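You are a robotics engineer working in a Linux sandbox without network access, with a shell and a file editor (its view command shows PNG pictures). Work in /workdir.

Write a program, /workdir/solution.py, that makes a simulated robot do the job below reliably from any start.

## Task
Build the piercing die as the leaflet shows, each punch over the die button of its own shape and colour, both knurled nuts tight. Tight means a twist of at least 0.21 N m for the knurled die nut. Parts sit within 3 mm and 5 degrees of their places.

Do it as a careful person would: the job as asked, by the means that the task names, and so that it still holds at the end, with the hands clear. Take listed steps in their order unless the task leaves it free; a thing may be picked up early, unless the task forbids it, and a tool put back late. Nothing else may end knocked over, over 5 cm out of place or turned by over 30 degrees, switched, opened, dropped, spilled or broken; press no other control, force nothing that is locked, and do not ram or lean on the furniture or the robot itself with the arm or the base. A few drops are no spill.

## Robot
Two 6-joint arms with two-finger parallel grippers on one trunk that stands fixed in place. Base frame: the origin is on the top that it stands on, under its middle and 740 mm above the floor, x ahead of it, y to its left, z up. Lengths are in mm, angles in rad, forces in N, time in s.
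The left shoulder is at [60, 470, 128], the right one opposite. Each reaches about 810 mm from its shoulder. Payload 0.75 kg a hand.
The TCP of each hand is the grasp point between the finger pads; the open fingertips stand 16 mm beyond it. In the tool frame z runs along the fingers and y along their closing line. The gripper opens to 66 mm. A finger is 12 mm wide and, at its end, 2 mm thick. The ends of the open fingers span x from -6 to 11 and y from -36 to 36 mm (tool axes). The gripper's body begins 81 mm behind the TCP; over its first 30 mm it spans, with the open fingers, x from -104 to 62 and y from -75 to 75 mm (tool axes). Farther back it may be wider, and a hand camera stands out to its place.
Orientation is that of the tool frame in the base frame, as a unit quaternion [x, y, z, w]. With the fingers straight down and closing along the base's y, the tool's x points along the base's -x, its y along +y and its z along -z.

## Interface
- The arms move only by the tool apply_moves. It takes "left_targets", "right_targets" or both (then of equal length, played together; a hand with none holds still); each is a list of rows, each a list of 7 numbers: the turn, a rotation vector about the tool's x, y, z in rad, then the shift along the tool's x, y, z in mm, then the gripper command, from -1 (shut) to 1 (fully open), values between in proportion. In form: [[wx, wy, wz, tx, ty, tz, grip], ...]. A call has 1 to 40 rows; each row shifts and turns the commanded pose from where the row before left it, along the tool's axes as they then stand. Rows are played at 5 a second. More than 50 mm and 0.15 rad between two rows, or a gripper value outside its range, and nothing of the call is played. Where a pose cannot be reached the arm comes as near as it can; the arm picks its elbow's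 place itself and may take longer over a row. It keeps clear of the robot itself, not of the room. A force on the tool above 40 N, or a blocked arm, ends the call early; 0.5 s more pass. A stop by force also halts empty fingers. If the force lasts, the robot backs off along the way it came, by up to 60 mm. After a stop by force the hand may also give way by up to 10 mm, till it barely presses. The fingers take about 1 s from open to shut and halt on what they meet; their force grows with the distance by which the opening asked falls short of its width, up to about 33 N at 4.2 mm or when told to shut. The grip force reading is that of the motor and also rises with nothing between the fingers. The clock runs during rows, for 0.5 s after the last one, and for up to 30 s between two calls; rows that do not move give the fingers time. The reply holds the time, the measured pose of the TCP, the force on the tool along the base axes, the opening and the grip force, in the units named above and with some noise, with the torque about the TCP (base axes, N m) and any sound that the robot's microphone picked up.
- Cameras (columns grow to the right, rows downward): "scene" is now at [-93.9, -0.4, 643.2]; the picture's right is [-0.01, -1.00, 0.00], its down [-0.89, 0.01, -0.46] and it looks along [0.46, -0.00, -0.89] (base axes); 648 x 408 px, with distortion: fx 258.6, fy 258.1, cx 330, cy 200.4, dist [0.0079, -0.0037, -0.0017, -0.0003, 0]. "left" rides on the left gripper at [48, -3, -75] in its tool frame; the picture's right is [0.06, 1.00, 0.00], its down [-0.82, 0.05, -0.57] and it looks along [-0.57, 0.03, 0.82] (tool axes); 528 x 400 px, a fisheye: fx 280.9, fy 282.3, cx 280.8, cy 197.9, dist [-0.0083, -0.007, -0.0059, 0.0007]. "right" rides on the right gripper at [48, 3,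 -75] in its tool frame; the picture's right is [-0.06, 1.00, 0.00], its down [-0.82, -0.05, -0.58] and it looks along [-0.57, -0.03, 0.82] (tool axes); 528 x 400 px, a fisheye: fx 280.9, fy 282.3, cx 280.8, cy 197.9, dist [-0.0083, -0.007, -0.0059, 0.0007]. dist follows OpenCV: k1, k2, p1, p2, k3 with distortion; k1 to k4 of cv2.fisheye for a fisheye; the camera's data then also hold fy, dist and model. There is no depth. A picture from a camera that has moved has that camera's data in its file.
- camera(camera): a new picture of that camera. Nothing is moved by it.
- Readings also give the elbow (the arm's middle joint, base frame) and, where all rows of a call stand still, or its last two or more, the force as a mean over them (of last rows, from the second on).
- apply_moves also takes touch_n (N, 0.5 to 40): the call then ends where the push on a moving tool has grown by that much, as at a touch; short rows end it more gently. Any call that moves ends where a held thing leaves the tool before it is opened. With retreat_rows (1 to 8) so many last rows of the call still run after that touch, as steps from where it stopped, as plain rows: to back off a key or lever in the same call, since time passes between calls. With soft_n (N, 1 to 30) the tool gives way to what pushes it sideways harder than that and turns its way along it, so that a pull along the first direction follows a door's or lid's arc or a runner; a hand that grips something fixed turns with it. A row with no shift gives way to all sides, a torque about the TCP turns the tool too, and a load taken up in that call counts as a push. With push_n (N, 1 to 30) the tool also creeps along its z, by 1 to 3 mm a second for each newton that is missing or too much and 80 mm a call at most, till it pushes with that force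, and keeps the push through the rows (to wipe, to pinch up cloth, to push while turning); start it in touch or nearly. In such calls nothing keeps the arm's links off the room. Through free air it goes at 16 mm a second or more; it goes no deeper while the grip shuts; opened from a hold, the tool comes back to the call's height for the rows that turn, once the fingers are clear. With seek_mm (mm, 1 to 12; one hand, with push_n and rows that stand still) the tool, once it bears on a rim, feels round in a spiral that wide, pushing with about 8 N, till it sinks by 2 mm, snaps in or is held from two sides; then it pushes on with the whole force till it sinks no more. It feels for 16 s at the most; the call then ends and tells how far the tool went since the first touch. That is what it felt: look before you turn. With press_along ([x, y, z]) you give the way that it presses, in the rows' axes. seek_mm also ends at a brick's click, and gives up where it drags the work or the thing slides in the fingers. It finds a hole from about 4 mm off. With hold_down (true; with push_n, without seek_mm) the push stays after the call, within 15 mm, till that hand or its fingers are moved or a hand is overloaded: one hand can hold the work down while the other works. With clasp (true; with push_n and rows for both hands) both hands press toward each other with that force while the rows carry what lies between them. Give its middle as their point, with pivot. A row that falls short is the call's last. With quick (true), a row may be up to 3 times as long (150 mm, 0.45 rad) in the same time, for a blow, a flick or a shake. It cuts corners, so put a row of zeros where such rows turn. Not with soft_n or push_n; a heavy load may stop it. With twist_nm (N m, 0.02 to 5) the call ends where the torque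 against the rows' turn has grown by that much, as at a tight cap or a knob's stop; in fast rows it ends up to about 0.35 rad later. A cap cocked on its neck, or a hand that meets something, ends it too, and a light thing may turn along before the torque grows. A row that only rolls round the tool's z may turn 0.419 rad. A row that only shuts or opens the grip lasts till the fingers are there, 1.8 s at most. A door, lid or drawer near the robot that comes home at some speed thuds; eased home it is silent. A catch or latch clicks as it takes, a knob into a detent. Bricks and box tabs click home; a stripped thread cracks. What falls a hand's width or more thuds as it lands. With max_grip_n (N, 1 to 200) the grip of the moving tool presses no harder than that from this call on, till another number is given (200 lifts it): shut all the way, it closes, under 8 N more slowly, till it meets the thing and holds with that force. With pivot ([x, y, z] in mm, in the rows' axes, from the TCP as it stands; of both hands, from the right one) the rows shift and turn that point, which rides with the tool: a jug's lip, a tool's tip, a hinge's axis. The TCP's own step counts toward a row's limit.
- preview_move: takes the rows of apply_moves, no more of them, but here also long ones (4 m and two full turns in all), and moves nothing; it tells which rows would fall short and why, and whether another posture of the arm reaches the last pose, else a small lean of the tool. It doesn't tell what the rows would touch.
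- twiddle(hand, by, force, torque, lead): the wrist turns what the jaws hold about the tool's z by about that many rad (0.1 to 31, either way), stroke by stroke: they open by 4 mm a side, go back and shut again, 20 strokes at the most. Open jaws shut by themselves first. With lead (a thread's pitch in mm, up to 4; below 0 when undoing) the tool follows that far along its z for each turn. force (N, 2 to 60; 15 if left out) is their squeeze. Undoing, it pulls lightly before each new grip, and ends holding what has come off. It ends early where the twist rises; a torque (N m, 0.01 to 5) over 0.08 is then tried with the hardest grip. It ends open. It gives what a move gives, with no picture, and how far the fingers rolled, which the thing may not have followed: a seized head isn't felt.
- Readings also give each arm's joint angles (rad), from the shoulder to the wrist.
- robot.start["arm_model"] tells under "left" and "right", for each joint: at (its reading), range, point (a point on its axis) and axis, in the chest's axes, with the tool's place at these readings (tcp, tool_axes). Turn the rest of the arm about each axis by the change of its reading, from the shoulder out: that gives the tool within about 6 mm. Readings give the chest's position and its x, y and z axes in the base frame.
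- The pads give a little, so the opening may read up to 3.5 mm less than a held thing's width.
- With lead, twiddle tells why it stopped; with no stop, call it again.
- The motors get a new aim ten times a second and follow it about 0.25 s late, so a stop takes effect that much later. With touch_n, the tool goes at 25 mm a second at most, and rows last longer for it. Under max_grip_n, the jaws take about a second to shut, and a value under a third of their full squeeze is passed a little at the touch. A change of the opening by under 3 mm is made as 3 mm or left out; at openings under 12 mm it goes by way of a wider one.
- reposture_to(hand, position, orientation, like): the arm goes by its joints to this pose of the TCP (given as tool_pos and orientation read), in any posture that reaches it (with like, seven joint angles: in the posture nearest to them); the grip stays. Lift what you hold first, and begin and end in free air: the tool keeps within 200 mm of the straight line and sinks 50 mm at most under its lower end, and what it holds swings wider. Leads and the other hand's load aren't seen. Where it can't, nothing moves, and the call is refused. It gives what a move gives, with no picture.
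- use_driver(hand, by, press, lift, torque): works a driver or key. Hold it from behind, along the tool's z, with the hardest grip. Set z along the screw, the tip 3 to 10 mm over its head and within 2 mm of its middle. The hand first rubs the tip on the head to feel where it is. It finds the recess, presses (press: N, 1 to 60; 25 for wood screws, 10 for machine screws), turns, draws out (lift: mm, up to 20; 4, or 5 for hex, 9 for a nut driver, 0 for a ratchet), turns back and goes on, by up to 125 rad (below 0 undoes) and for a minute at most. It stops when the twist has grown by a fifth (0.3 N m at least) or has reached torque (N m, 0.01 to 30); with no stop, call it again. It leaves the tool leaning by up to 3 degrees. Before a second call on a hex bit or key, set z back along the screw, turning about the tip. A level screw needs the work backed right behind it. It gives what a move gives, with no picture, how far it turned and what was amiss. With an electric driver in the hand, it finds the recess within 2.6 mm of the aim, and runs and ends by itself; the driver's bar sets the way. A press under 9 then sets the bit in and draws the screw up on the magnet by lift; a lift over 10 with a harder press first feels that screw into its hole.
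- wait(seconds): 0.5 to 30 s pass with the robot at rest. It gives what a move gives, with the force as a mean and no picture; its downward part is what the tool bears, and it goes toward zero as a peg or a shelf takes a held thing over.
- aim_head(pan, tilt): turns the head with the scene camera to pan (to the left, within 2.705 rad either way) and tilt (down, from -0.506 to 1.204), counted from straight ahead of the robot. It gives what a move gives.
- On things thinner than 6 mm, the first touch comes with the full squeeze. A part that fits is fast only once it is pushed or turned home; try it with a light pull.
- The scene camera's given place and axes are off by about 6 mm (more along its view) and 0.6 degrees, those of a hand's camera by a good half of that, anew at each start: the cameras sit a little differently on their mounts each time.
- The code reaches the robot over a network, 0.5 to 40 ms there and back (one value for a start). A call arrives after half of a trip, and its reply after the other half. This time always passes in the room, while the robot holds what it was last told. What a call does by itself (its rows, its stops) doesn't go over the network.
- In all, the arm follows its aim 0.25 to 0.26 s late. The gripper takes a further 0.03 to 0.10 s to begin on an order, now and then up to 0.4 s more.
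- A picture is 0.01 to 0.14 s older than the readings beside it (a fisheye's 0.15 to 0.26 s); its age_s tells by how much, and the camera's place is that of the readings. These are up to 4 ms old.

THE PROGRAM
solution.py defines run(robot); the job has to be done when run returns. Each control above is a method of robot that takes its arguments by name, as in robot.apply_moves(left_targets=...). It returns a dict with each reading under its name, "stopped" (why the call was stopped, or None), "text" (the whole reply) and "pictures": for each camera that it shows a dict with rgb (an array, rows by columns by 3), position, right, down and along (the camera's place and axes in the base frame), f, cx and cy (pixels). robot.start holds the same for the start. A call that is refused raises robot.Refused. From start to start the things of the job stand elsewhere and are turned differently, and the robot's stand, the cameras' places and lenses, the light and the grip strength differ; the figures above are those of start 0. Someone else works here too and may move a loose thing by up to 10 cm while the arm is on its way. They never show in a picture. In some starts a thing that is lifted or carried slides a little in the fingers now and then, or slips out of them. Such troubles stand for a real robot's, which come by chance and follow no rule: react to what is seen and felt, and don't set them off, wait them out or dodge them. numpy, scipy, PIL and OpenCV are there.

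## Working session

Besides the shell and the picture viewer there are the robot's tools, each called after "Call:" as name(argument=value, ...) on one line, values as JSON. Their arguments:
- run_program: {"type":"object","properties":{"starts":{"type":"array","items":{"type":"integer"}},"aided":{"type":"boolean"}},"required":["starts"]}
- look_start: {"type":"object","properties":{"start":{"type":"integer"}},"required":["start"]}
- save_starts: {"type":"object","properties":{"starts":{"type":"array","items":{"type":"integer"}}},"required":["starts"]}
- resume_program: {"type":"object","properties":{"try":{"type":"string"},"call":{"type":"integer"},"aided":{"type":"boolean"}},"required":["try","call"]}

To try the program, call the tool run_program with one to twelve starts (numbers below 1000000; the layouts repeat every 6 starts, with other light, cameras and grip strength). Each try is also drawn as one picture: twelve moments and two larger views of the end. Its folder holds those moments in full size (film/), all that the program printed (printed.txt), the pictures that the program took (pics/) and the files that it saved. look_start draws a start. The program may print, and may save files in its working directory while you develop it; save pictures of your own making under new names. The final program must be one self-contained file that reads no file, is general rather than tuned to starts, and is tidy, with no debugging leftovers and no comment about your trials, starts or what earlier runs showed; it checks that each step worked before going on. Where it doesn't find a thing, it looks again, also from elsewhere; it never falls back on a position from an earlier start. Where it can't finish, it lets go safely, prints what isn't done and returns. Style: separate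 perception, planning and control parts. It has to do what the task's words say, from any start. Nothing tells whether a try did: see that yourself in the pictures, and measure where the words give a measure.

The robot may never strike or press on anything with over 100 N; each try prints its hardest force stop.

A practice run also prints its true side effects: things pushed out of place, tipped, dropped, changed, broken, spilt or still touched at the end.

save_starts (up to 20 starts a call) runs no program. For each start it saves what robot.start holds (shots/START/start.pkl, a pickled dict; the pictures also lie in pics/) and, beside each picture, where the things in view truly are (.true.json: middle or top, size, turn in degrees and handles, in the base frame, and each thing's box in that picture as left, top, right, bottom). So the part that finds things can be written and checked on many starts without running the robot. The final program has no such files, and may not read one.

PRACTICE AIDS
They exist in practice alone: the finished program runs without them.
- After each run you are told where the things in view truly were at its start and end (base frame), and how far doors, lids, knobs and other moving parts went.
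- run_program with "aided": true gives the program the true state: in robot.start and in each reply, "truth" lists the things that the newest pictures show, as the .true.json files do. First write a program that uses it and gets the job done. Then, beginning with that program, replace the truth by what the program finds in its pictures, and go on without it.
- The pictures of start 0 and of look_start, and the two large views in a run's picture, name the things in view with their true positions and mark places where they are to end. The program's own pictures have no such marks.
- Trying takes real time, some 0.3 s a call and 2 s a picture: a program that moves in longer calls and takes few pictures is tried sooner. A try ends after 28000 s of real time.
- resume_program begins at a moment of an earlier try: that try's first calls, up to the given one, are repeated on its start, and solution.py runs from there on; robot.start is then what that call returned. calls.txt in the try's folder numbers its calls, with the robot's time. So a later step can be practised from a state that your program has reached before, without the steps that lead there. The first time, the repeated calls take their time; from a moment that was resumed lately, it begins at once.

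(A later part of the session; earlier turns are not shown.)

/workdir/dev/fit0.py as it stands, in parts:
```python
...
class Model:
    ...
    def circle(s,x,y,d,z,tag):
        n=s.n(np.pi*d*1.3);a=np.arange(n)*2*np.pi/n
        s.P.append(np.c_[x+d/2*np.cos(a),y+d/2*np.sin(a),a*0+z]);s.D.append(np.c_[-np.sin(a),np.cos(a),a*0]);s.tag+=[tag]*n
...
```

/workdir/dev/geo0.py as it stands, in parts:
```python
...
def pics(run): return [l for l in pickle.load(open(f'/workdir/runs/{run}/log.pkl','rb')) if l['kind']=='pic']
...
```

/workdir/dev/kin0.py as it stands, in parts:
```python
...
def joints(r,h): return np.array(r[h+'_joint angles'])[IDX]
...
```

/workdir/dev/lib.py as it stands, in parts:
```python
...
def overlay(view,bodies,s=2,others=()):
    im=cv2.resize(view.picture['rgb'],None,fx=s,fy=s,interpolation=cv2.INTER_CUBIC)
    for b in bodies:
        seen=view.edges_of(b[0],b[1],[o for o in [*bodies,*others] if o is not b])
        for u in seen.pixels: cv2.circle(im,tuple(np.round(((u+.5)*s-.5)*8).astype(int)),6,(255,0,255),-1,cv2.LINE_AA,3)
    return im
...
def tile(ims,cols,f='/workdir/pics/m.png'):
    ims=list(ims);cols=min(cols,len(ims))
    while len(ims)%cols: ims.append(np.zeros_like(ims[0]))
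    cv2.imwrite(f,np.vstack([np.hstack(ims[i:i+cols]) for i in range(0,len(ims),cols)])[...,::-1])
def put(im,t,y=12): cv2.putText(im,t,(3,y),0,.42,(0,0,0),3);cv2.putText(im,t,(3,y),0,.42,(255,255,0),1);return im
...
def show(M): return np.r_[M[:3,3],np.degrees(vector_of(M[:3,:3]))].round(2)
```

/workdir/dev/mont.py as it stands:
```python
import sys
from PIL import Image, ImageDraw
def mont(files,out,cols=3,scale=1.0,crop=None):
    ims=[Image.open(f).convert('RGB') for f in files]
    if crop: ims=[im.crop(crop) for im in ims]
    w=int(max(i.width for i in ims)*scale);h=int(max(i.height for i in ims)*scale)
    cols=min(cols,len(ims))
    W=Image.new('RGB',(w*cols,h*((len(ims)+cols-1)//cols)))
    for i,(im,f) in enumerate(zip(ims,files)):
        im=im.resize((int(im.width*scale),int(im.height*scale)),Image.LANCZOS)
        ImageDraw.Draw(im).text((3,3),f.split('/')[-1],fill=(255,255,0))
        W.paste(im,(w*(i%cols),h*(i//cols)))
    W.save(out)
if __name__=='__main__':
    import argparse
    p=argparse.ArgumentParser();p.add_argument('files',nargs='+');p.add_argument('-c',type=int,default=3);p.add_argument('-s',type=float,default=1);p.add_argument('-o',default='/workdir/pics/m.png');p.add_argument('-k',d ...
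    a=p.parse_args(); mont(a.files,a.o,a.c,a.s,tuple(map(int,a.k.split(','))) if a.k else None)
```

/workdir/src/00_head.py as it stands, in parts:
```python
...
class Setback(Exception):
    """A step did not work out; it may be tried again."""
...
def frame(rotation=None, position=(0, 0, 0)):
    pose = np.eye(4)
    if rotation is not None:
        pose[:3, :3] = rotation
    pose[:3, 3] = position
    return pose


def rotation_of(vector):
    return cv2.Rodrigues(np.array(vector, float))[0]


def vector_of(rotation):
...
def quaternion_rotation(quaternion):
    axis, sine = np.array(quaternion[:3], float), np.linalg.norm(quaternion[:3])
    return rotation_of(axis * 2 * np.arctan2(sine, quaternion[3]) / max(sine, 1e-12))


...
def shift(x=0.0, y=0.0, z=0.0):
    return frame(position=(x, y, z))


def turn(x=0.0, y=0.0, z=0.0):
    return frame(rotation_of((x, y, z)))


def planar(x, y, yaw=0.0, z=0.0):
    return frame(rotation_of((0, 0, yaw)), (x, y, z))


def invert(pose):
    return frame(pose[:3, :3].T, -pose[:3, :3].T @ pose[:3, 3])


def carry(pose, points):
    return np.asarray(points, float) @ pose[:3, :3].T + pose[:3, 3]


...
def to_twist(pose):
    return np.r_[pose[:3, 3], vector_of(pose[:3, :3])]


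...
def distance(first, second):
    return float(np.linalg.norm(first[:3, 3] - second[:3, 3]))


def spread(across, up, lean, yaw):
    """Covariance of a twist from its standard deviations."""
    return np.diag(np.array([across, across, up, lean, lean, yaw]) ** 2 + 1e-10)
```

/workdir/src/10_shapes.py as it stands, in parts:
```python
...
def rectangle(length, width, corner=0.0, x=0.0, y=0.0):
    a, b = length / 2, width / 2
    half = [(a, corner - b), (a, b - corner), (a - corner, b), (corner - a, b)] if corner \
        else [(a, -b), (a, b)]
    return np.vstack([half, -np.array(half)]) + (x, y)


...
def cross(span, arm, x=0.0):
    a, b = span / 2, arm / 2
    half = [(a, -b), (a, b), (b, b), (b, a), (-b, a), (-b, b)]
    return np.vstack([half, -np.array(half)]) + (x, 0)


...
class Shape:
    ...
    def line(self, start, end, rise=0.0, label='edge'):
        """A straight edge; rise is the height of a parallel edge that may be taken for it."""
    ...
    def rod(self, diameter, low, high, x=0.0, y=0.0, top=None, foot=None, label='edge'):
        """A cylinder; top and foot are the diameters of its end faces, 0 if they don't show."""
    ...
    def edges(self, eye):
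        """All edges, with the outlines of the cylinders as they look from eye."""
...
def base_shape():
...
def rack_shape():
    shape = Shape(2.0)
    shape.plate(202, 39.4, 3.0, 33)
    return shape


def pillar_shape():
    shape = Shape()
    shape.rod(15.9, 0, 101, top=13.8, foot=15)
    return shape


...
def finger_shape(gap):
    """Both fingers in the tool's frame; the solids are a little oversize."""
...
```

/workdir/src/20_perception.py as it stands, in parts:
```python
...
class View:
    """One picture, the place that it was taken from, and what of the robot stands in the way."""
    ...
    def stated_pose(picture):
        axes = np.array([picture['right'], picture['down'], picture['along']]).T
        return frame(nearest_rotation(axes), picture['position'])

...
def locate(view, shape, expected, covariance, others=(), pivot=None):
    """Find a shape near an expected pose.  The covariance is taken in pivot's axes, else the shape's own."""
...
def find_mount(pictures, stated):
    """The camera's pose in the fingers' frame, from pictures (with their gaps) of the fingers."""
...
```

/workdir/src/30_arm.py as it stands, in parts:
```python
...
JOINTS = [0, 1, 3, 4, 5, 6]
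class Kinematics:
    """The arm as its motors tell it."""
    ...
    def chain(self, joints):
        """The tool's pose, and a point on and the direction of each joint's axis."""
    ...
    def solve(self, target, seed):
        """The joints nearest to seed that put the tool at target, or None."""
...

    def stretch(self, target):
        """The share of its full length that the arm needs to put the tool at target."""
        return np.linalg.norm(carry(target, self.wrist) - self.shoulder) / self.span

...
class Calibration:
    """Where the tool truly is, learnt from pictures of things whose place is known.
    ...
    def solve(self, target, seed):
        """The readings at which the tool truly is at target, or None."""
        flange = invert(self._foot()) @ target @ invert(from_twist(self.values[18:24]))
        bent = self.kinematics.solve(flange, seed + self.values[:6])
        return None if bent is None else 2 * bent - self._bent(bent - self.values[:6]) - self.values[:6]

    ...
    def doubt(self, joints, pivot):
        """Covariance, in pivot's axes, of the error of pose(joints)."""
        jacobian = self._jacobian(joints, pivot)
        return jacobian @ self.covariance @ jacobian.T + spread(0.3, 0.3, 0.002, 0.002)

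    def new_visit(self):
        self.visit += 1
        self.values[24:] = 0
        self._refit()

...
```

```bash
cd /workdir; cat > src/50_control.py <<'E'

# ================================================================== control

OPEN_GAP = 66.0
DOWN = turn(y=np.pi)


def hand_at(place, lean=0.0):
    """The tool's pose with its fingertips at place, pointing down and leaning about their closing line."""
    return place @ DOWN @ turn(y=lean) @ shift(-TIP_X, 0, -TIP_Z)


def between(start, end, stride=25.0, swing=0.12):
    """Evenly spaced poses from just after start to end."""
    vector = vector_of(start[:3, :3].T @ end[:3, :3])
    count = int(max(1, np.ceil(distance(start, end) / stride), np.ceil(np.linalg.norm(vector) / swing)))
    return [frame(start[:3, :3] @ rotation_of(vector * share), start[:3, 3] + share * (end - start)[:3, 3])
            for share in np.arange(1, count + 1) / count]


class Friction:
    """By how much each joint's command has to lead it: a sag plus or minus a sticking band."""

    BAND = np.array([3.5, 18, 10, 8, 6.5, 6]) * 1e-3

    def __init__(self):
        self.edges = np.array([-self.BAND, self.BAND])

    def lead(self, directions):
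        return np.where(directions > 0, self.edges[1], self.edges[0])

    def learn(self, lead, moved):
        for k in range(6):
            low, high = self.edges[:, k]
            if abs(moved[k]) > 0.0008:
                side = int(moved[k] > 0)
                change = lead[k] - self.edges[side, k]
                self.edges[:, k] += change * np.where(np.arange(2) == side, 1.0, 0.3)
            else:
                self.edges[:, k] = min(low, lead[k]), max(high, lead[k])


class Arm:
    """One arm with its gripper and its camera."""

    def __init__(self, robot, side):
        self.robot, self.side = robot, side
        self.kinematics = Kinematics(robot.start, side)
        self.calibration = None
        self.friction = Friction()
        self.opening = OPEN_GAP
        self._read(robot.start)
        self.aim = self.joints.copy()
        self.command = self.kinematics.pose(self.aim)
        self.mount = invert(self.command) @ View.stated_pose(robot.start['pictures'][side])

    def _read(self, reply):
        self.reply = reply
        side = self.side
        reading = frame(quaternion_rotation(reply[side + '_orientation']), reply[side + '_tool_pos'])
        self.joints = self.kinematics.reconcile(reading, np.array(reply[side + '_joint angles'])[JOINTS])
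        self.gap = reply[side + '_finger_gap']

    @property
    def pose(self):
        return self.calibration.pose(self.joints)

    def _rows(self, commands):
        rows = []
        for command in commands:
            for step in between(self.command, command, 45.0, 0.14):
                twist = to_twist(invert(self.command) @ step)
                rows.append([*twist[3:].tolist(), *twist[:3].tolist(), 2 * self.opening / OPEN_GAP - 1])
                self.command = step
        return rows

    def play(self, aims, **options):
        rows = self._rows([self.kinematics.pose(aim) for aim in aims])
        self.aim = aims[-1]
        for first in range(0, len(rows), 40):
            self._read(self.robot.apply_moves(**{self.side + '_targets': rows[first:first + 40]}, **options))
        return self.reply

    def follow(self, poses, rest=0, fine=0.0005):
        aims, last, aim = [], self.joints, self.aim
        for pose in poses:
            wanted = self.calibration.solve(pose, last)
            if wanted is None:
                raise Setback('out of reach')
            moving = np.abs(wanted - last) > fine
            aim = np.where(moving, wanted + self.friction.lead(wanted - last), aim)
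            before, last = last, np.where(moving, wanted, last)
            aims.append(aim)
        start = self.joints
        self.play(aims + [aim] * rest)
        self.friction.learn(self.aim - self.joints, self.joints - (start if len(poses) == 1 else np.where(np.abs(last - before) > 0.001, before, self.joints)))

    def move(self, target, stride=25.0):
        self.follow(between(self.pose, target, stride), rest=1)

    def settle(self, target, point=(0, 0, TIP_Z), across=0.4, up=1.0, angle=0.3 * DEG, tries=8):
        for _ in range(tries):
            miss = carry(self.pose, point) - carry(target, point)
            turned = np.linalg.norm(vector_of(self.pose[:3, :3].T @ target[:3, :3]))
            if np.hypot(*miss[:2]) < across and abs(miss[2]) < up and turned < angle:
                return True
            self.follow([target])
        return False

    def grip(self, opening, rows=1, **options):
        self.opening = opening
        self.play([self.aim] * rows, **options)

    def picture(self):
        return self.robot.camera(camera=self.side)['pictures'][self.side]

    def view(self):
        tool = self.pose
        return View(self.picture(), tool @ self.mount, [Body(finger_shape(round(self.gap)), tool)])
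E
python3 - <<'E'
s=open('/workdir/src/30_arm.py').read()
s=s.replace('''    def stretch(self, target):''','''    def reconcile(self, reading, joints):
        """The joints that agree best with both rounded readings, the tool's pose and the joints' angles."""
        pose, points, axes = self.chain(joints)
        jacobian = np.vstack([np.cross(axes, pose[:3, 3] - points).T / 0.08, axes.T / 0.001])
        miss = np.r_[(reading - pose)[:3, 3] / 0.08, vector_of(reading[:3, :3] @ pose[:3, :3].T) / 0.001]
        return joints + np.linalg.solve(jacobian.T @ jacobian + np.eye(6) / 0.0004 ** 2, jacobian.T @ miss)

    def stretch(self, target):''')
open('/workdir/src/30_arm.py','w').write(s)
E
cat > dev/xp.py <<'E'
"""experiment helpers"""
from lib import *
import os
BASE=base_shape()
class Spy:
    def __init__(s,robot): s._r=robot;s.start=robot.start;s.Refused=robot.Refused;s.log=[];s.n=0
    def __getattr__(s,k):
        f=getattr(s._r,k)
        def g(**a):
            r=f(**a);s.n+=1;s.log.append((k,a,{x:y for x,y in r.items() if x!='pictures'}));return r
        return g
LOG=[]
def log(*a): LOG.append(' '.join(str(x) for x in a))
def dump(robot,**st):
    open('log.txt','w').write('\n'.join(LOG)+'\n');pickle.dump(robot.log,open('calls.pkl','wb'))
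def checkpoint(robot,name,obj):
    sv=[(a,a.robot) for a in obj['arms'].values()]
    for a,_ in sv:a.robot=None
    pickle.dump(obj,open(f'ck_{name}.pkl','wb'))
    for a,r in sv:a.robot=r
    log('CHECKPOINT',name,robot.n);print('CHECKPOINT',name,robot.n)
def restore(robot,f):
    o=pickle.load(open(f,'rb'))
    for a in o['arms'].values():a.robot=robot
    return o
def state(a,tag,target=None,point=(0,0,16)):
    e='' if target is None else f'err {carry(a.pose,point)-carry(target,point)} {np.degrees(vector_of(a.pose[:3,:3]@target[:3,:3].T))}'
    log(a.robot.n,tag,e,'lead',((a.aim-a.joints)*1e3).round(1),'F',a.reply[a.side+'_force'],'gap',a.gap,a.reply['stopped'] or '')
def look_pose(point,dist,yaw,lean):
    R=planar(0,0,yaw)@DOWN@turn(y=lean);d=R[:3,:3]@np.array([-np.sin(.3),0,np.cos(.3)])
    return shift(*(np.array(point)-d*dist-R[:3,:3]@(48,0,-75)))@R
def sight(a,die,others=(),v=None):
    v=v or a.view();tool=a.pose;f=locate(v,BASE,die,a.calibration.doubt(a.joints,die),others)
    if f.quality>.5:a.calibration.learn(a.joints,die@invert(f.pose)@tool,die,f.information)
    log('sight',round(f.quality,2),f.count,show(invert(die)@f.pose));return View(v.picture,a.pose@a.mount,[Body(v.screens[0].shape,a.pose)])
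def startup(a,die,s):
    a.calibration=Calibration(a.kinematics,die);c=die[:3,3]+(0,0,22);pics=[]
    for i,(off,d,yaw,lean) in enumerate((((0,0),210,-45,0),((0,0),170,0,0),((0,30),170,-90,0),((0,40),170,-90,-15),((0,0),170,-135,0),((0,0),170,-45,15),((0,-20),165,-90,0))):
        T=look_pose(c+(off[0],s*off[1],0),d,s*yaw*DEG,lean*DEG);a.move(T)
        if i==0:
            for g in(40,20,66): a.grip(g,6);pics.append((a.picture(),a.gap))
            m=find_mount(pics,a.mount);log('mount',(m-a.mount)[:3,3]);a.mount=m
        sight(a,die);a.calibration.new_visit()
E
cat > solution.py <<'E'
import sys; sys.path.insert(0,'/workdir/dev')
from xp import *
def run(robot):
    robot=Spy(robot)
    try:
        die=planar(160,0,-90*DEG);arms={h:Arm(robot,h) for h in('left','right')}
        for h,s in(('left',1),('right',-1)):
            a=arms[h];a.calibration=Calibration(a.kinematics,die);a.move(planar(300,s*380,0,260)@DOWN)
        a=arms['left'];startup(a,die,1)
        P=pillar_shape();p=planar(230,317,0,5);rack=Body(rack_shape(),planar(230,275,-90*DEG))
        log(robot.preview_move(left_targets=[[0,0,0,0,0,0,1]]))
        a.move(hand_at(planar(180,100,-45*DEG,170)));
        yaw=-90*DEG
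        for z,sig in((160,5),(115,1.5)):
            T=hand_at(planar(*p[:2,3],yaw,z));a.move(T);a.settle(T,across=1,up=2);state(a,'hover',T)
            v=a.view();f=locate(v,P,p,spread(sig,1.5,.005,0),[rack]);p=f.pose;log('pillar',f.quality,show(p))
        a.grip(36,3)
        for z in(100,88):
            T=hand_at(planar(*p[:2,3],yaw,z));a.move(T);state(a,'down',T)
        a.settle(T);state(a,'at',T);a.picture()
        checkpoint(robot,'pre',dict(arms=arms,p=p))
        a.grip(0,6);state(a,'shut',T);log(a.reply['text']);a.picture()
        held=invert(a.pose)@p;T=a.pose
        for dz in(1,2,3,5,8,12,17,23,30,40,60):
            a.follow([shift(z=dz)@T]);state(a,f'lift {dz}',shift(z=dz)@T)
        v=a.view();f=locate(v,P,a.pose@held,spread(1,1.5,.04,0),[rack],pivot=a.pose@shift(0,0,16));log('held',f.quality,show(held),show(invert(a.pose)@f.pose));held=invert(a.pose)@f.pose
        cv2.imwrite('held.png',overlay(v,[Body(P,f.pose),*v.screens])[...,::-1])
        checkpoint(robot,'held',dict(arms=arms,held=held))
    finally: dump(robot)
E
```

```text
(no output)
```

Call:
run_program(starts=[3])

```text
start 3: the program ran to its end; ended at 58 s after 58 calls; force stops 0; side effects: pd pillar is still touched; picture: runs/008_start3/film.png
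truly, at the start (base frame, mm): die pillar middle [230.0, 355.0, 56.0], turned -90.0 degrees; die pillar middle [230.0, 317.0, 56.0], turned -90.0 degrees; round die button middle [58.0, 159.0, 10.0], turned -92.0 degrees; diamond die button middle [170.0, 209.0, 10.0], turned -110.0 degrees; cross die button middle [183.0, 268.0, 10.0], turned -85.0 degrees; bronze stripper middle [-21.0, 260.0, 5.0], turned -89.0 degrees; pillar spring middle [104.0, 166.0, 23.0], turned -75.0 degrees; pillar spring middle [71.0, 78.0, 23.0], turned -91.0 degrees; punch plate middle [147.0, -282.0, 23.0], turned -89.0 degrees; round piercing punch middle [230.0, 235.0, 30.0], turned -90.0 degrees; diamond piercing punch middle [230.0, 193.0, 30.0], turned -90.0 degrees; cross piercing punch middle [230.0, 277.0, 30.0], turned -90.0 degrees; top shoe middle [277.0, -211.0, 17.0], turned -76.0 degrees; knurled die nut middle [45.0, -101.0, 10.0], turned 76.0 degrees; knurled die nut middle [62.0, -266.0, 10.0], turned 110.0 degrees; screw carton middle [545.0, 460.0, 30.0], turned -85.0 degrees
truly, at the end (base frame, mm): die pillar middle [230.0, 355.0, 56.0], turned -90.0 degrees; die pillar middle [230.0, 317.0, 116.0], turned -90.0 degrees; round die button middle [58.0, 159.0, 10.0], turned -92.0 degrees; diamond die button middle [170.0, 209.0, 10.0], turned -110.0 degrees; cross die button middle [183.0, 268.0, 10.0], turned -85.0 degrees; bronze stripper middle [-21.0, 260.0, 5.0], turned -89.0 degrees; pillar spring middle [104.0, 166.0, 23.0], turned -75.0 degrees; pillar spring middle [71.0, 78.0, 23.0], turned -91.0 degrees; punch plate middle [147.0, -282.0, 23.0], turned -89.0 degrees; round piercing punch middle [230.0, 235.0, 30.0], turned -90.0 degrees; diamond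 piercing punch middle [230.0, 193.0, 30.0], turned -90.0 degrees; cross piercing punch middle [230.0, 277.0, 30.0], turned -90.0 degrees; top shoe middle [277.0, -211.0, 17.0], turned -76.0 degrees; knurled die nut middle [45.0, -101.0, 10.0], turned 76.0 degrees; knurled die nut middle [62.0, -266.0, 10.0], turned 110.0 degrees; screw carton middle [545.0, 460.0, 30.0], turned -85.0 degrees
CHECKPOINT pre 44
CHECKPOINT held 58
```

```bash
cd /workdir/runs/008_start3; cat log.txt; ls pics | tail -12 | grep png; cd ../../dev; python3 mont.py $(ls ../runs/008_start3/pics/0[34]*_left.png | tail -4) ../runs/008_start3/held.png -c 3 -s 0.5; python3 - <<'E'
import cv2,glob,numpy as np
f=sorted(glob.glob('/workdir/runs/008_start3/pics/*_left.png'))[-5:-1]
a=[cv2.imread(x) for x in f];h=cv2.imread('/workdir/runs/008_start3/held.png')
cv2.imwrite('/workdir/pics/m.png',np.hstack([np.vstack([np.hstack(a[:2]),np.hstack(a[2:])]),h[:,250:850]]))
E
```

```text
mount [-2.22  1.14  1.97]
sight 0.89 553 [ 2.72 -4.17 -3.02 -0.12 -0.1  -3.39]
sight 0.85 583 [-0.46  0.68 -0.88 -0.27  0.1   0.33]
sight 0.87 574 [-0.05  0.74  0.23  0.03  0.11 -0.48]
sight 0.85 599 [-0.08 -0.07 -0.71  0.18 -0.08  0.15]
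sight 0.9 529 [-0.41  0.28  0.26 -0.16  0.09 -0.04]
sight 0.91 544 [ 0.51 -0.24  1.06 -0.04 -0.09  0.15]
sight 0.88 429 [-0.01  0.21  0.26 -0.02  0.05 -0.09]
{'stopped': None, 'text': 'every row is in reach', 'every row is in reach': '', 'pictures': {}}
28 hover err [0.19 0.32 0.31] [ 0.23 -0.04 -0.05] lead [ -1.  -13.  -11.8   5.8   2.6  -8.3] F [2.3, -1.7, -6.8] gap 65.8 
pillar 0.8718027135839748 [229.05 316.51   5.54   0.02  -0.14   0.  ]
31 hover err [ 0.06 -0.23 -0.3 ] [-0.08  0.   -0.03] lead [-0.1  9.6  0.1  5.6  5.8 -9.1] F [-0.9, 1.0, 3.4] gap 65.8 
pillar 0.9192843222158082 [228.22 317.12   5.27   0.02   0.05   0.  ]
34 down err [-0.32  0.38  0.41] [ 0.22  0.31 -0.37] lead [ 1.   7.   3.8  7.4 -5.2  1.3] F [1.6, 0.7, 7.2] gap 35.8 
35 down err [ 0.01 -0.11  0.48] [-0.27 -0.18  0.04] lead [ 1.9 11.7  1.6  6.  -2.2  2. ] F [1.6, 1.0, 7.4] gap 35.8 
43 at err [-0.25  0.96 -0.2 ] [ 0.18 -0.1   0.16] lead [ -3.1 -16.2  -7.4   8.6  -5.8  -7. ] F [0.6, -0.9, -6.9] gap 35.8 
CHECKPOINT pre 44
45 shut err [0.29 0.42 0.36] [ 0.11 -0.17  0.16] lead [ -3.1 -16.5  -5.    8.6  -6.   -7. ] F [-1.5, -1.5, -2.1] gap 15.1 
time_s: 49.9
left_tool_pos: [228.1, 311.9, 102.8]
left_orientation: [0.726, 0.688, -0.001, 0.002]
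left_force: [-1.5, -1.5, -2.1]
left_mean force: [-0.87, -1.17, -3.18]
left_wrist_torque: [0.12, 0.09, 0.02]
left_finger_gap: 15.1
left_gripper_force: 33.0
left_joint angles: [0.752, -0.332, 0.0, 2.344, 0.002, 1.124, -0.874]
left_elbow: [30.1, 497.9, 431.2]
right_tool_pos: [297.6, -377.3, 261.7]
right_orientation: [0.001, 1.0, 0.003, 0.001]
right_force: [4.8, 2.1, -1.3]
right_mean force: [5.48, 2.56, -1.73]
right_wrist_torque: [-0.12, 0.1, -0.02]
right_finger_gap: 66.0
right_gripper_force: 0.1
right_joint angles: [0.368, -0.34, 0.0, 1.81, 0.005, 1.67, 0.37]
right_elbow: [19.0, -486.1, 431.0]
left joints allow a turn about the tool's z of: [2.094, -3.84]
chest position: [0.0, -0.1, 128.0]
chest axes: [[1.0, 0.0, 0.0], [0.0, 1.0, 0.0], [0.0, 0.0, 1.0]]
head pan, tilt: [0.012, 1.115]
47 lift 1 err [-0.21  0.07 -0.47] [-0.02 -0.01 -0.01] lead [ -3.4 -15.9  -9.3   8.4   4.   -7. ] F [2.2, -2.3, -5.8] gap 15.1 
48 lift 2 err [-0.69  0.54 -0.88] [-0.    0.01 -0.01] lead [ -3.3 -14.3 -13.9   8.4   6.9  -7. ] F [0.8, -1.5, -5.8] gap 15.1 
49 lift 3 err [-0.09  0.03 -0.28] [-0.03 -0.03 -0.  ] lead [ -3.3 -13.8 -15.3   8.5   8.6  -7. ] F [0.0, -1.0, -11.1] gap 15.1 
50 lift 5 err [ 0.2  -0.24  0.73] [0.03 0.03 0.  ] lead [ -3.3 -14.8 -12.3   8.5   5.3  -7. ] F [0.8, -0.7, -11.3] gap 15.1 
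51 lift 8 err [-0.36  0.38 -0.55] [0.04 0.04 0.01] lead [ -3.1 -14.5 -14.5   8.6   6.3  -7. ] F [1.2, -0.7, -11.3] gap 15.1 
52 lift 12 err [ 0.44 -0.38 -0.28] [0.07 0.07 0.01] lead [ -3.2 -18.3 -12.4   8.6   6.3  -7. ] F [0.9, -1.9, -11.8] gap 15.1 
53 lift 17 err [-0.01 -0.06  0.98] [0.01 0.01 0.01] lead [ -3.4 -17.3  -9.7   8.4   2.3  -7.1] F [0.6, -0.2, -11.1] gap 15.1 
54 lift 23 err [-0.01  0.   -0.43] [ 0.01 -0.01 -0.02] lead [ -3.5 -17.8 -10.8   8.7   3.9  -6.7] F [0.5, -1.3, -11.6] gap 15.1 
55 lift 30 err [-0.49  0.43  0.12] [ 0.07  0.05 -0.01] lead [ -3.5 -16.4 -11.5   8.6   1.8  -6.7] F [1.7, -0.3, -11.8] gap 15.1 
56 lift 40 err [-0.27  0.17 -0.76] [ 0.04  0.03 -0.  ] lead [ -3.7 -16.8 -13.9   8.5   3.6  -6.7] F [1.3, -0.1, -11.2] gap 15.1 
57 lift 60 err [-0.39  0.14 -0.13] [ 0.04  0.02 -0.01] lead [ -4.3 -16.1 -14.8   8.5   3.2  -7.8] F [1.9, -1.0, -11.3] gap 15.1 
held 0.8698679333350943 [   2.82   -0.54   99.1  -127.03 -127.39   -0.35] [  1.97   0.44  98.31 126.83 127.18  -0.11]
CHECKPOINT held 58
026_left.png
034_left.png
037_left.png
051_left.png
053_left.png
067_left.png
```

View /workdir/pics/m.png

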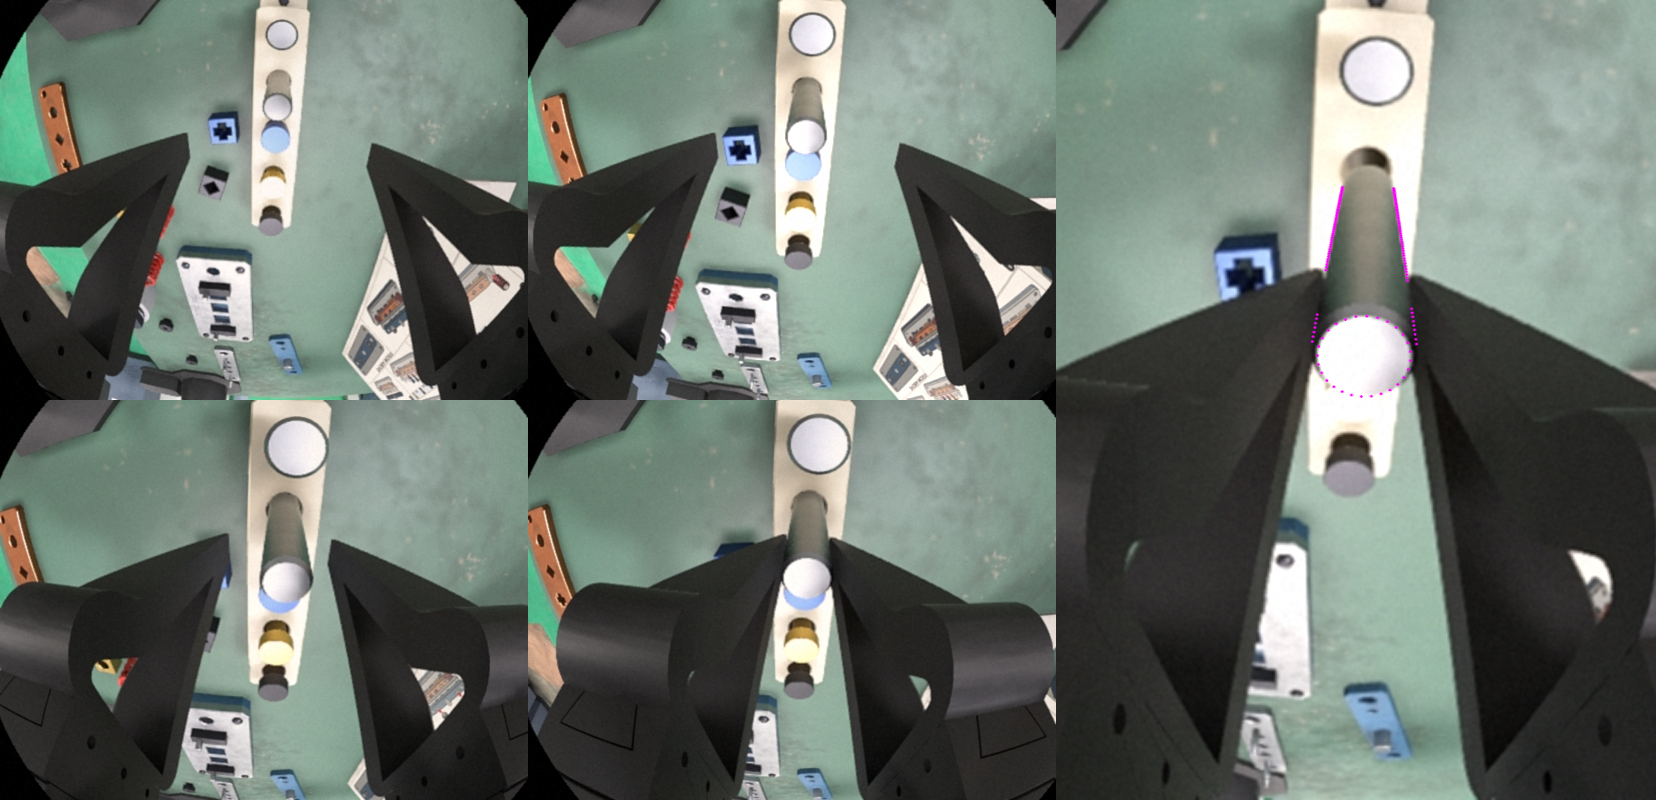

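```bash
cd /workdir; tail -4 runs/008_start3/calls.txt | cut -c1-200; python3 - <<'E'
s=open('/workdir/src/10_shapes.py').read()
s=s.replace("shape.rod(15.9, 0, 101, top=13.8, foot=15)","shape.rod(15.9, 1, 101, top=13.8)")
open('/workdir/src/10_shapes.py','w').write(s)
E
cat > solution.py <<'E'
import sys; sys.path.insert(0,'/workdir/dev')
from xp import *
def run(robot):
    robot=Spy(robot)
    try:
        o=restore(robot,'/workdir/runs/008_start3/ck_held.pkl');a=o['arms']['left'];held=o['held']
        die=planar(160,0,-90*DEG);P=pillar_shape();foot=held[:3,3]
        a.move(shift(z=50)@a.pose);a.calibration.new_visit()
        def goal(z,dx=0,dy=0): return die@planar(-85+dx,dy,90*DEG,22+z)@invert(held)
        a.move(goal(90))
        for z in(30,12,4):
            a.move(goal(z));a.settle(goal(z),foot,across=.5,tries=4);state(a,f'z{z}',goal(z),foot)
            v=sight(a,die,[Body(P,a.pose@held)])
            f=locate(v,P,a.pose@held,spread(.5,.7,.01,0),[Body(BASE,die)],pivot=a.pose@shift(0,0,16));held=invert(a.pose)@f.pose;foot=held[:3,3];log('held',f.quality,show(held))
        cv2.imwrite('held.png',overlay(v,[Body(P,f.pose),Body(BASE,die),*v.screens])[...,::-1])
        checkpoint(robot,'hover',dict(arms=o['arms'],held=held))
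        T=goal(2,1.5,1.5);a.settle(T,foot);state(a,'off',T,foot)
        a.follow([goal(0.5,1.5,1.5)]);state(a,'off',goal(0),foot)
        a.play([a.aim]*3,push_n=8,seek_mm=4);state(a,'seek',goal(0),foot);log(a.reply['text'])
        a.picture()
        a.play([a.aim]*3);state(a,'still',goal(0),foot)
        a.play([a.aim]*3);state(a,'still',goal(0),foot)
        a.grip(36,5);state(a,'open',goal(0),foot);a.picture()
        a.play([a.aim]*3);state(a,'still',goal(0),foot)
    finally: dump(robot)
E
```

```text
55 56.4 s apply_moves
56 57.1 s apply_moves
57 57.9 s apply_moves
58 57.9 s camera
```

Call:
resume_program(try="008_start3", call=58)

```text
start 3: the program ran to its end; ended at 104 s after 36 calls; force stops 0; side effects: none; picture: runs/009_start3/film.png
truly, at the start (base frame, mm): die pillar middle [230.0, 355.0, 56.0], turned -90.0 degrees; die pillar middle [230.0, 317.0, 56.0], turned -90.0 degrees; round die button middle [58.0, 159.0, 10.0], turned -92.0 degrees; diamond die button middle [170.0, 209.0, 10.0], turned -110.0 degrees; cross die button middle [183.0, 268.0, 10.0], turned -85.0 degrees; bronze stripper middle [-21.0, 260.0, 5.0], turned -89.0 degrees; pillar spring middle [104.0, 166.0, 23.0], turned -75.0 degrees; pillar spring middle [71.0, 78.0, 23.0], turned -91.0 degrees; punch plate middle [147.0, -282.0, 23.0], turned -89.0 degrees; round piercing punch middle [230.0, 235.0, 30.0], turned -90.0 degrees; diamond piercing punch middle [230.0, 193.0, 30.0], turned -90.0 degrees; cross piercing punch middle [230.0, 277.0, 30.0], turned -90.0 degrees; top shoe middle [277.0, -211.0, 17.0], turned -76.0 degrees; knurled die nut middle [45.0, -101.0, 10.0], turned 76.0 degrees; knurled die nut middle [62.0, -266.0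, 10.0], turned 110.0 degrees; screw carton middle [545.0, 460.0, 30.0], turned -85.0 degrees
truly, at the end (base frame, mm): die pillar middle [230.0, 355.0, 56.0], turned -90.0 degrees; die pillar middle [160.0, 85.0, 55.0], turned -84.0 degrees; round die button middle [58.0, 159.0, 10.0], turned -92.0 degrees; diamond die button middle [170.0, 209.0, 10.0], turned -110.0 degrees; cross die button middle [183.0, 268.0, 10.0], turned -85.0 degrees; bronze stripper middle [-21.0, 260.0, 5.0], turned -89.0 degrees; pillar spring middle [104.0, 166.0, 23.0], turned -75.0 degrees; pillar spring middle [71.0, 78.0, 23.0], turned -91.0 degrees; punch plate middle [147.0, -282.0, 23.0], turned -89.0 degrees; round piercing punch middle [230.0, 235.0, 30.0], turned -90.0 degrees; diamond piercing punch middle [230.0, 193.0, 30.0], turned -90.0 degrees; cross piercing punch middle [230.0, 277.0, 30.0], turned -90.0 degrees; top shoe middle [277.0, -211.0, 17.0], turned -76.0 degrees; knurled die nut middle [45.0, -101.0, 10.0], turned 76.0 degrees; knurled die nut middle [62.0, -266.0, 10.0], turned 110.0 degrees; leaflet middle [474.0, 19.0, 133.0], turned -86.0 degrees
CHECKPOINT hover 20
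```

```bash
cd /workdir/runs/009_start3; grep -v '^right_\|^chest\|^head\|elbow' log.txt; cat > /workdir/dev/last.py <<'E'
import cv2,glob,numpy as np,sys
run,cam,n=sys.argv[1],sys.argv[2],int(sys.argv[3]);f=sorted(glob.glob(f'/workdir/runs/{run}/pics/*_{cam}.png'))[-n:]
x0,y0,x1,y1=map(int,sys.argv[4].split(',')) if len(sys.argv)>4 else (160,0,400,240)
a=[cv2.resize(cv2.imread(x)[y0:y1,x0:x1],None,fx=1.6,fy=1.6,interpolation=cv2.INTER_CUBIC) for x in f]
c=min(4,len(a))
while len(a)%c:a.append(a[0]*0)
cv2.imwrite('/workdir/pics/m.png',np.vstack([np.hstack(a[i:i+c]) for i in range(0,len(a),c)]))
E
python3 /workdir/dev/last.py 009_start3 left 4
```

```text
7 z30 err [-0.71  0.15 -0.51] [ 0.19  0.06 -0.16] lead [ -7.6 -29.6   4.3  14.3  -5.3  -5.3] F [2.4, -15.5, 2.4] gap 15.0 
sight 0.87 383 [-0.12 -0.3  -0.31 -0.01  0.11  0.13]
held 0.7397278845710171 [  2.19   0.4   98.32 126.9  127.26  -0.29]
13 z12 err [-0.48 -0.47  0.06] [-0.13  0.03 -0.14] lead [ -2.5   1.1 -12.2  11.2   3.8  -6.3] F [-3.5, 11.8, -4.4] gap 15.0 
sight 0.85 423 [ 0.24  0.15  0.29 -0.01  0.04 -0.07]
held 0.734403321895435 [  2.22   0.45  98.26 126.91 127.27  -0.33]
19 z4 err [-0.34 -1.1  -0.67] [-0.09  0.11  0.11] lead [ -1.4 -33.1   4.8   8.1  -4.4  -2.6] F [3.5, -16.2, 0.0] gap 15.0 
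sight 0.83 427 [-0.7  -0.61 -0.95  0.02  0.13  0.03]
held 0.7277639416481163 [  2.47   0.31  98.26 127.02 127.38  -0.37]
CHECKPOINT hover 20
28 off err [0.17 1.55 0.61] [0.23 0.06 0.18] lead [ -2.8  -0.1 -13.6  13.8   2.   -7.1] F [-5.4, 14.8, -5.4] gap 15.0 
29 off err [ 1.98 -2.24  1.77] [-0.18  0.09  0.17] lead [ 2.1  0.9  0.4 11.5 -0.  -6.9] F [1.0, -2.3, 5.0] gap 15.0 
30 seek err [ -0.08  -4.75 -17.47] [-0.25 -0.1  -0.36] lead [ -6.4 -23.5 -32.7  14.3  59.6  -7. ] F [0.6, 1.4, -0.8] gap 15.0 stopped in row 3 (left hand): it sank and bears again, or is held from two sides; the commanded pose is now the measured one
time_s: 98.6
left_tool_pos: [157.5, 76.7, 100.0]
left_orientation: [0.728, 0.686, -0.006, 0.0]
left_force: [0.6, 1.4, -0.8]
left_mean force: [-0.88, -0.09, 11.95]
left_wrist_torque: [-0.36, 0.05, 0.0]
left_finger_gap: 15.0
left_gripper_force: 33.0
left_joint angles: [1.323, 0.222, 0.0, 1.717, 0.009, 1.197, -0.311]
left joints allow a turn about the tool's z of: [2.618, -3.316]
the left tool went since the first touch: [-2.5, -1.4, -18.3]
stopped in row 3 (left hand): it sank and bears again, or is held from two sides; the commanded pose is now the measured one
32 still err [ -0.04  -4.76 -17.46] [-0.25 -0.11 -0.37] lead [ -6.5 -23.5 -32.8  14.6  59.7  -7. ] F [0.6, 0.1, -1.8] gap 15.0 
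33 still err [ -0.04  -4.76 -17.46] [-0.25 -0.11 -0.37] lead [ -6.5 -23.5 -32.8  14.6  59.7  -7. ] F [0.3, 1.0, -1.4] gap 15.0 
34 open err [ -0.42  -4.11 -17.47] [-0.14 -0.02 -0.38] lead [ -6.2 -23.4 -33.   13.4  57.5  -6.1] F [-2.3, 5.7, -3.4] gap 36.0 
36 still err [ -0.42  -4.11 -17.47] [-0.14 -0.02 -0.38] lead [ -6.2 -23.4 -33.   13.4  57.5  -6.1] F [-2.0, 4.1, -2.8] gap 36.0 
```

View /workdir/pics/m.png

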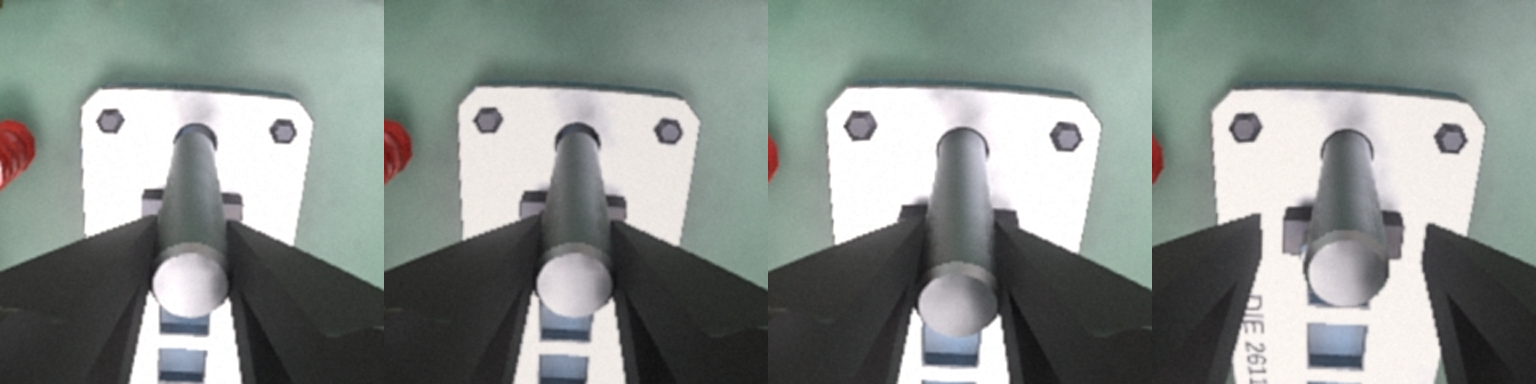

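```bash
cd /workdir; cat > solution.py <<'E'
import sys; sys.path.insert(0,'/workdir/dev')
from xp import *
def run(robot):
    robot=Spy(robot);D=[];rng=np.random.default_rng(0)
    try:
        die=planar(160,0,-90*DEG);arms={h:Arm(robot,h) for h in('left','right')}
        for h,s in(('left',1),('right',-1)):
            a=arms[h];a.calibration=Calibration(a.kinematics,die);a.move(planar(300,s*380,0,260)@DOWN)
        for h,s,y in(('left',1,85),('right',-1,40)):
            a=arms[h];a.move(hand_at(planar(160,y,-s*90*DEG,200)));a.move(hand_at(planar(160,y,-s*90*DEG,105)));q0=a.joints.copy()
            for i in range(150):
                w=q0+rng.uniform(-1,1,6)*.005 if i%5==0 else a.joints+rng.uniform(-1,1,6)*.004+.3*(q0-a.joints)
                aim=w+a.friction.lead(w-a.joints);b,ab=a.joints,a.aim;n=(1,3)[i>=75]
                a.play([aim] if n==1 else [aim-(w-b),aim-(w-b)/2,aim]);D.append((h,n,b,ab,w,aim,a.joints))
                e=a.friction.edges.copy();a.friction.learn(aim-a.joints,a.joints-b);a.friction.edges=.6*e+.4*a.friction.edges
            a.move(hand_at(planar(160,y,-s*90*DEG,200)));a.move(planar(300,s*380,0,260)@DOWN)
    finally: dump(robot);pickle.dump(D,open('D.pkl','wb'))
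E
```

```text
(no output)
```

Call:
run_program(starts=[3])

```text
start 3: the program ran to its end; ended at 305 s after 310 calls; force stops 0; side effects: none; picture: runs/010_start3/film.png
truly, at the start (base frame, mm): die pillar middle [230.0, 355.0, 56.0], turned -90.0 degrees; die pillar middle [230.0, 317.0, 56.0], turned -90.0 degrees; round die button middle [58.0, 159.0, 10.0], turned -92.0 degrees; diamond die button middle [170.0, 209.0, 10.0], turned -110.0 degrees; cross die button middle [183.0, 268.0, 10.0], turned -85.0 degrees; bronze stripper middle [-21.0, 260.0, 5.0], turned -89.0 degrees; pillar spring middle [104.0, 166.0, 23.0], turned -75.0 degrees; pillar spring middle [71.0, 78.0, 23.0], turned -91.0 degrees; punch plate middle [147.0, -282.0, 23.0], turned -89.0 degrees; round piercing punch middle [230.0, 235.0, 30.0], turned -90.0 degrees; diamond piercing punch middle [230.0, 193.0, 30.0], turned -90.0 degrees; cross piercing punch middle [230.0, 277.0, 30.0], turned -90.0 degrees; top shoe middle [277.0, -211.0, 17.0], turned -76.0 degrees; knurled die nut middle [45.0, -101.0, 10.0], turned 76.0 degrees; knurled die nut middle [62.0, -266.0, 10.0], turned 110.0 degrees; screw carton middle [545.0, 460.0, 30.0], turned -85.0 degrees
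truly, at the end (base frame, mm): die pillar middle [230.0, 355.0, 56.0], turned -90.0 degrees; die pillar middle [230.0, 317.0, 56.0], turned -90.0 degrees; round die button middle [58.0, 159.0, 10.0], turned -92.0 degrees; diamond die button middle [170.0, 209.0, 10.0], turned -110.0 degrees; cross die button middle [183.0, 268.0, 10.0], turned -85.0 degrees; bronze stripper middle [-21.0, 260.0, 5.0], turned -89.0 degrees; pillar spring middle [104.0, 166.0, 23.0], turned -75.0 degrees; pillar spring middle [71.0, 78.0, 23.0], turned -91.0 degrees; punch plate middle [147.0, -282.0, 23.0], turned -89.0 degrees; round piercing punch middle [230.0, 235.0, 30.0], turned -90.0 degrees; diamond piercing punch middle [230.0, 193.0, 30.0], turned -90.0 degrees; cross piercing punch middle [230.0, 277.0, 30.0], turned -90.0 degrees; top shoe middle [277.0, -211.0, 17.0], turned -76.0 degrees; knurled die nut middle [45.0, -101.0, 10.0], turned 76.0 degrees; knurled die nut middle [62.0, -266.0, 10.0], turned 110.0 degrees; screw carton middle [545.0, 460.0, 30.0], turned -85.0 degrees
```

```bash
cd /workdir/dev; cat > plotD.py <<'E'
from lib import *
D=pickle.load(open('../runs/010_start3/D.pkl','rb'));ims=[]
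for h in('left','right'):
  for mode in(0,1):
    for j in range(6):
        d=[x for x in D if x[0]==h];im=np.full((260,260,3),255,np.uint8)
        X=np.array([(x[5]-(x[2] if mode==0 else x[6]))[j] for x in d])*1e3;Y=np.array([(x[6]-x[2])[j] for x in d])*1e3
        lo,hi=X.min()-1,X.max()+1
        for g in range(int(lo//5)*5,int(hi)+5,5):cv2.line(im,(int((g-lo)/(hi-lo)*260),0),(int((g-lo)/(hi-lo)*260),260),(220,220,220) if g else (120,120,120))
        for g in range(-10,11,2):cv2.line(im,(0,130-g*12),(260,130-g*12),(220,220,220))
        for x,y,e in zip(X,Y,d):cv2.circle(im,(int((x-lo)/(hi-lo)*260),int(130-y*12)),2,(255,0,0) if e[1]==1 else (0,0,255),-1)
        cv2.rectangle(im,(0,0),(259,259),0);ims.append(put(im,f'{h} j{j} {"aim-before" if mode==0 else "lead"} {lo:.0f}..{hi:.0f}'))
  d=[x for x in D if x[0]==h];print(h,np.std([x[6]-x[4] for x in d[10:75]],0)*1e3,np.std([x[6]-x[4] for x in d[75:]],0)*1e3)
tile(ims,6)
E
python3 plotD.py
```

```text
left [1.66 2.65 2.57 2.46 2.67 2.81] [1.64 2.04 1.99 2.38 2.26 3.19]
right [1.11 3.03 3.53 2.6  3.29 2.58] [1.48 2.07 2.98 2.47 2.87 2.74]
```

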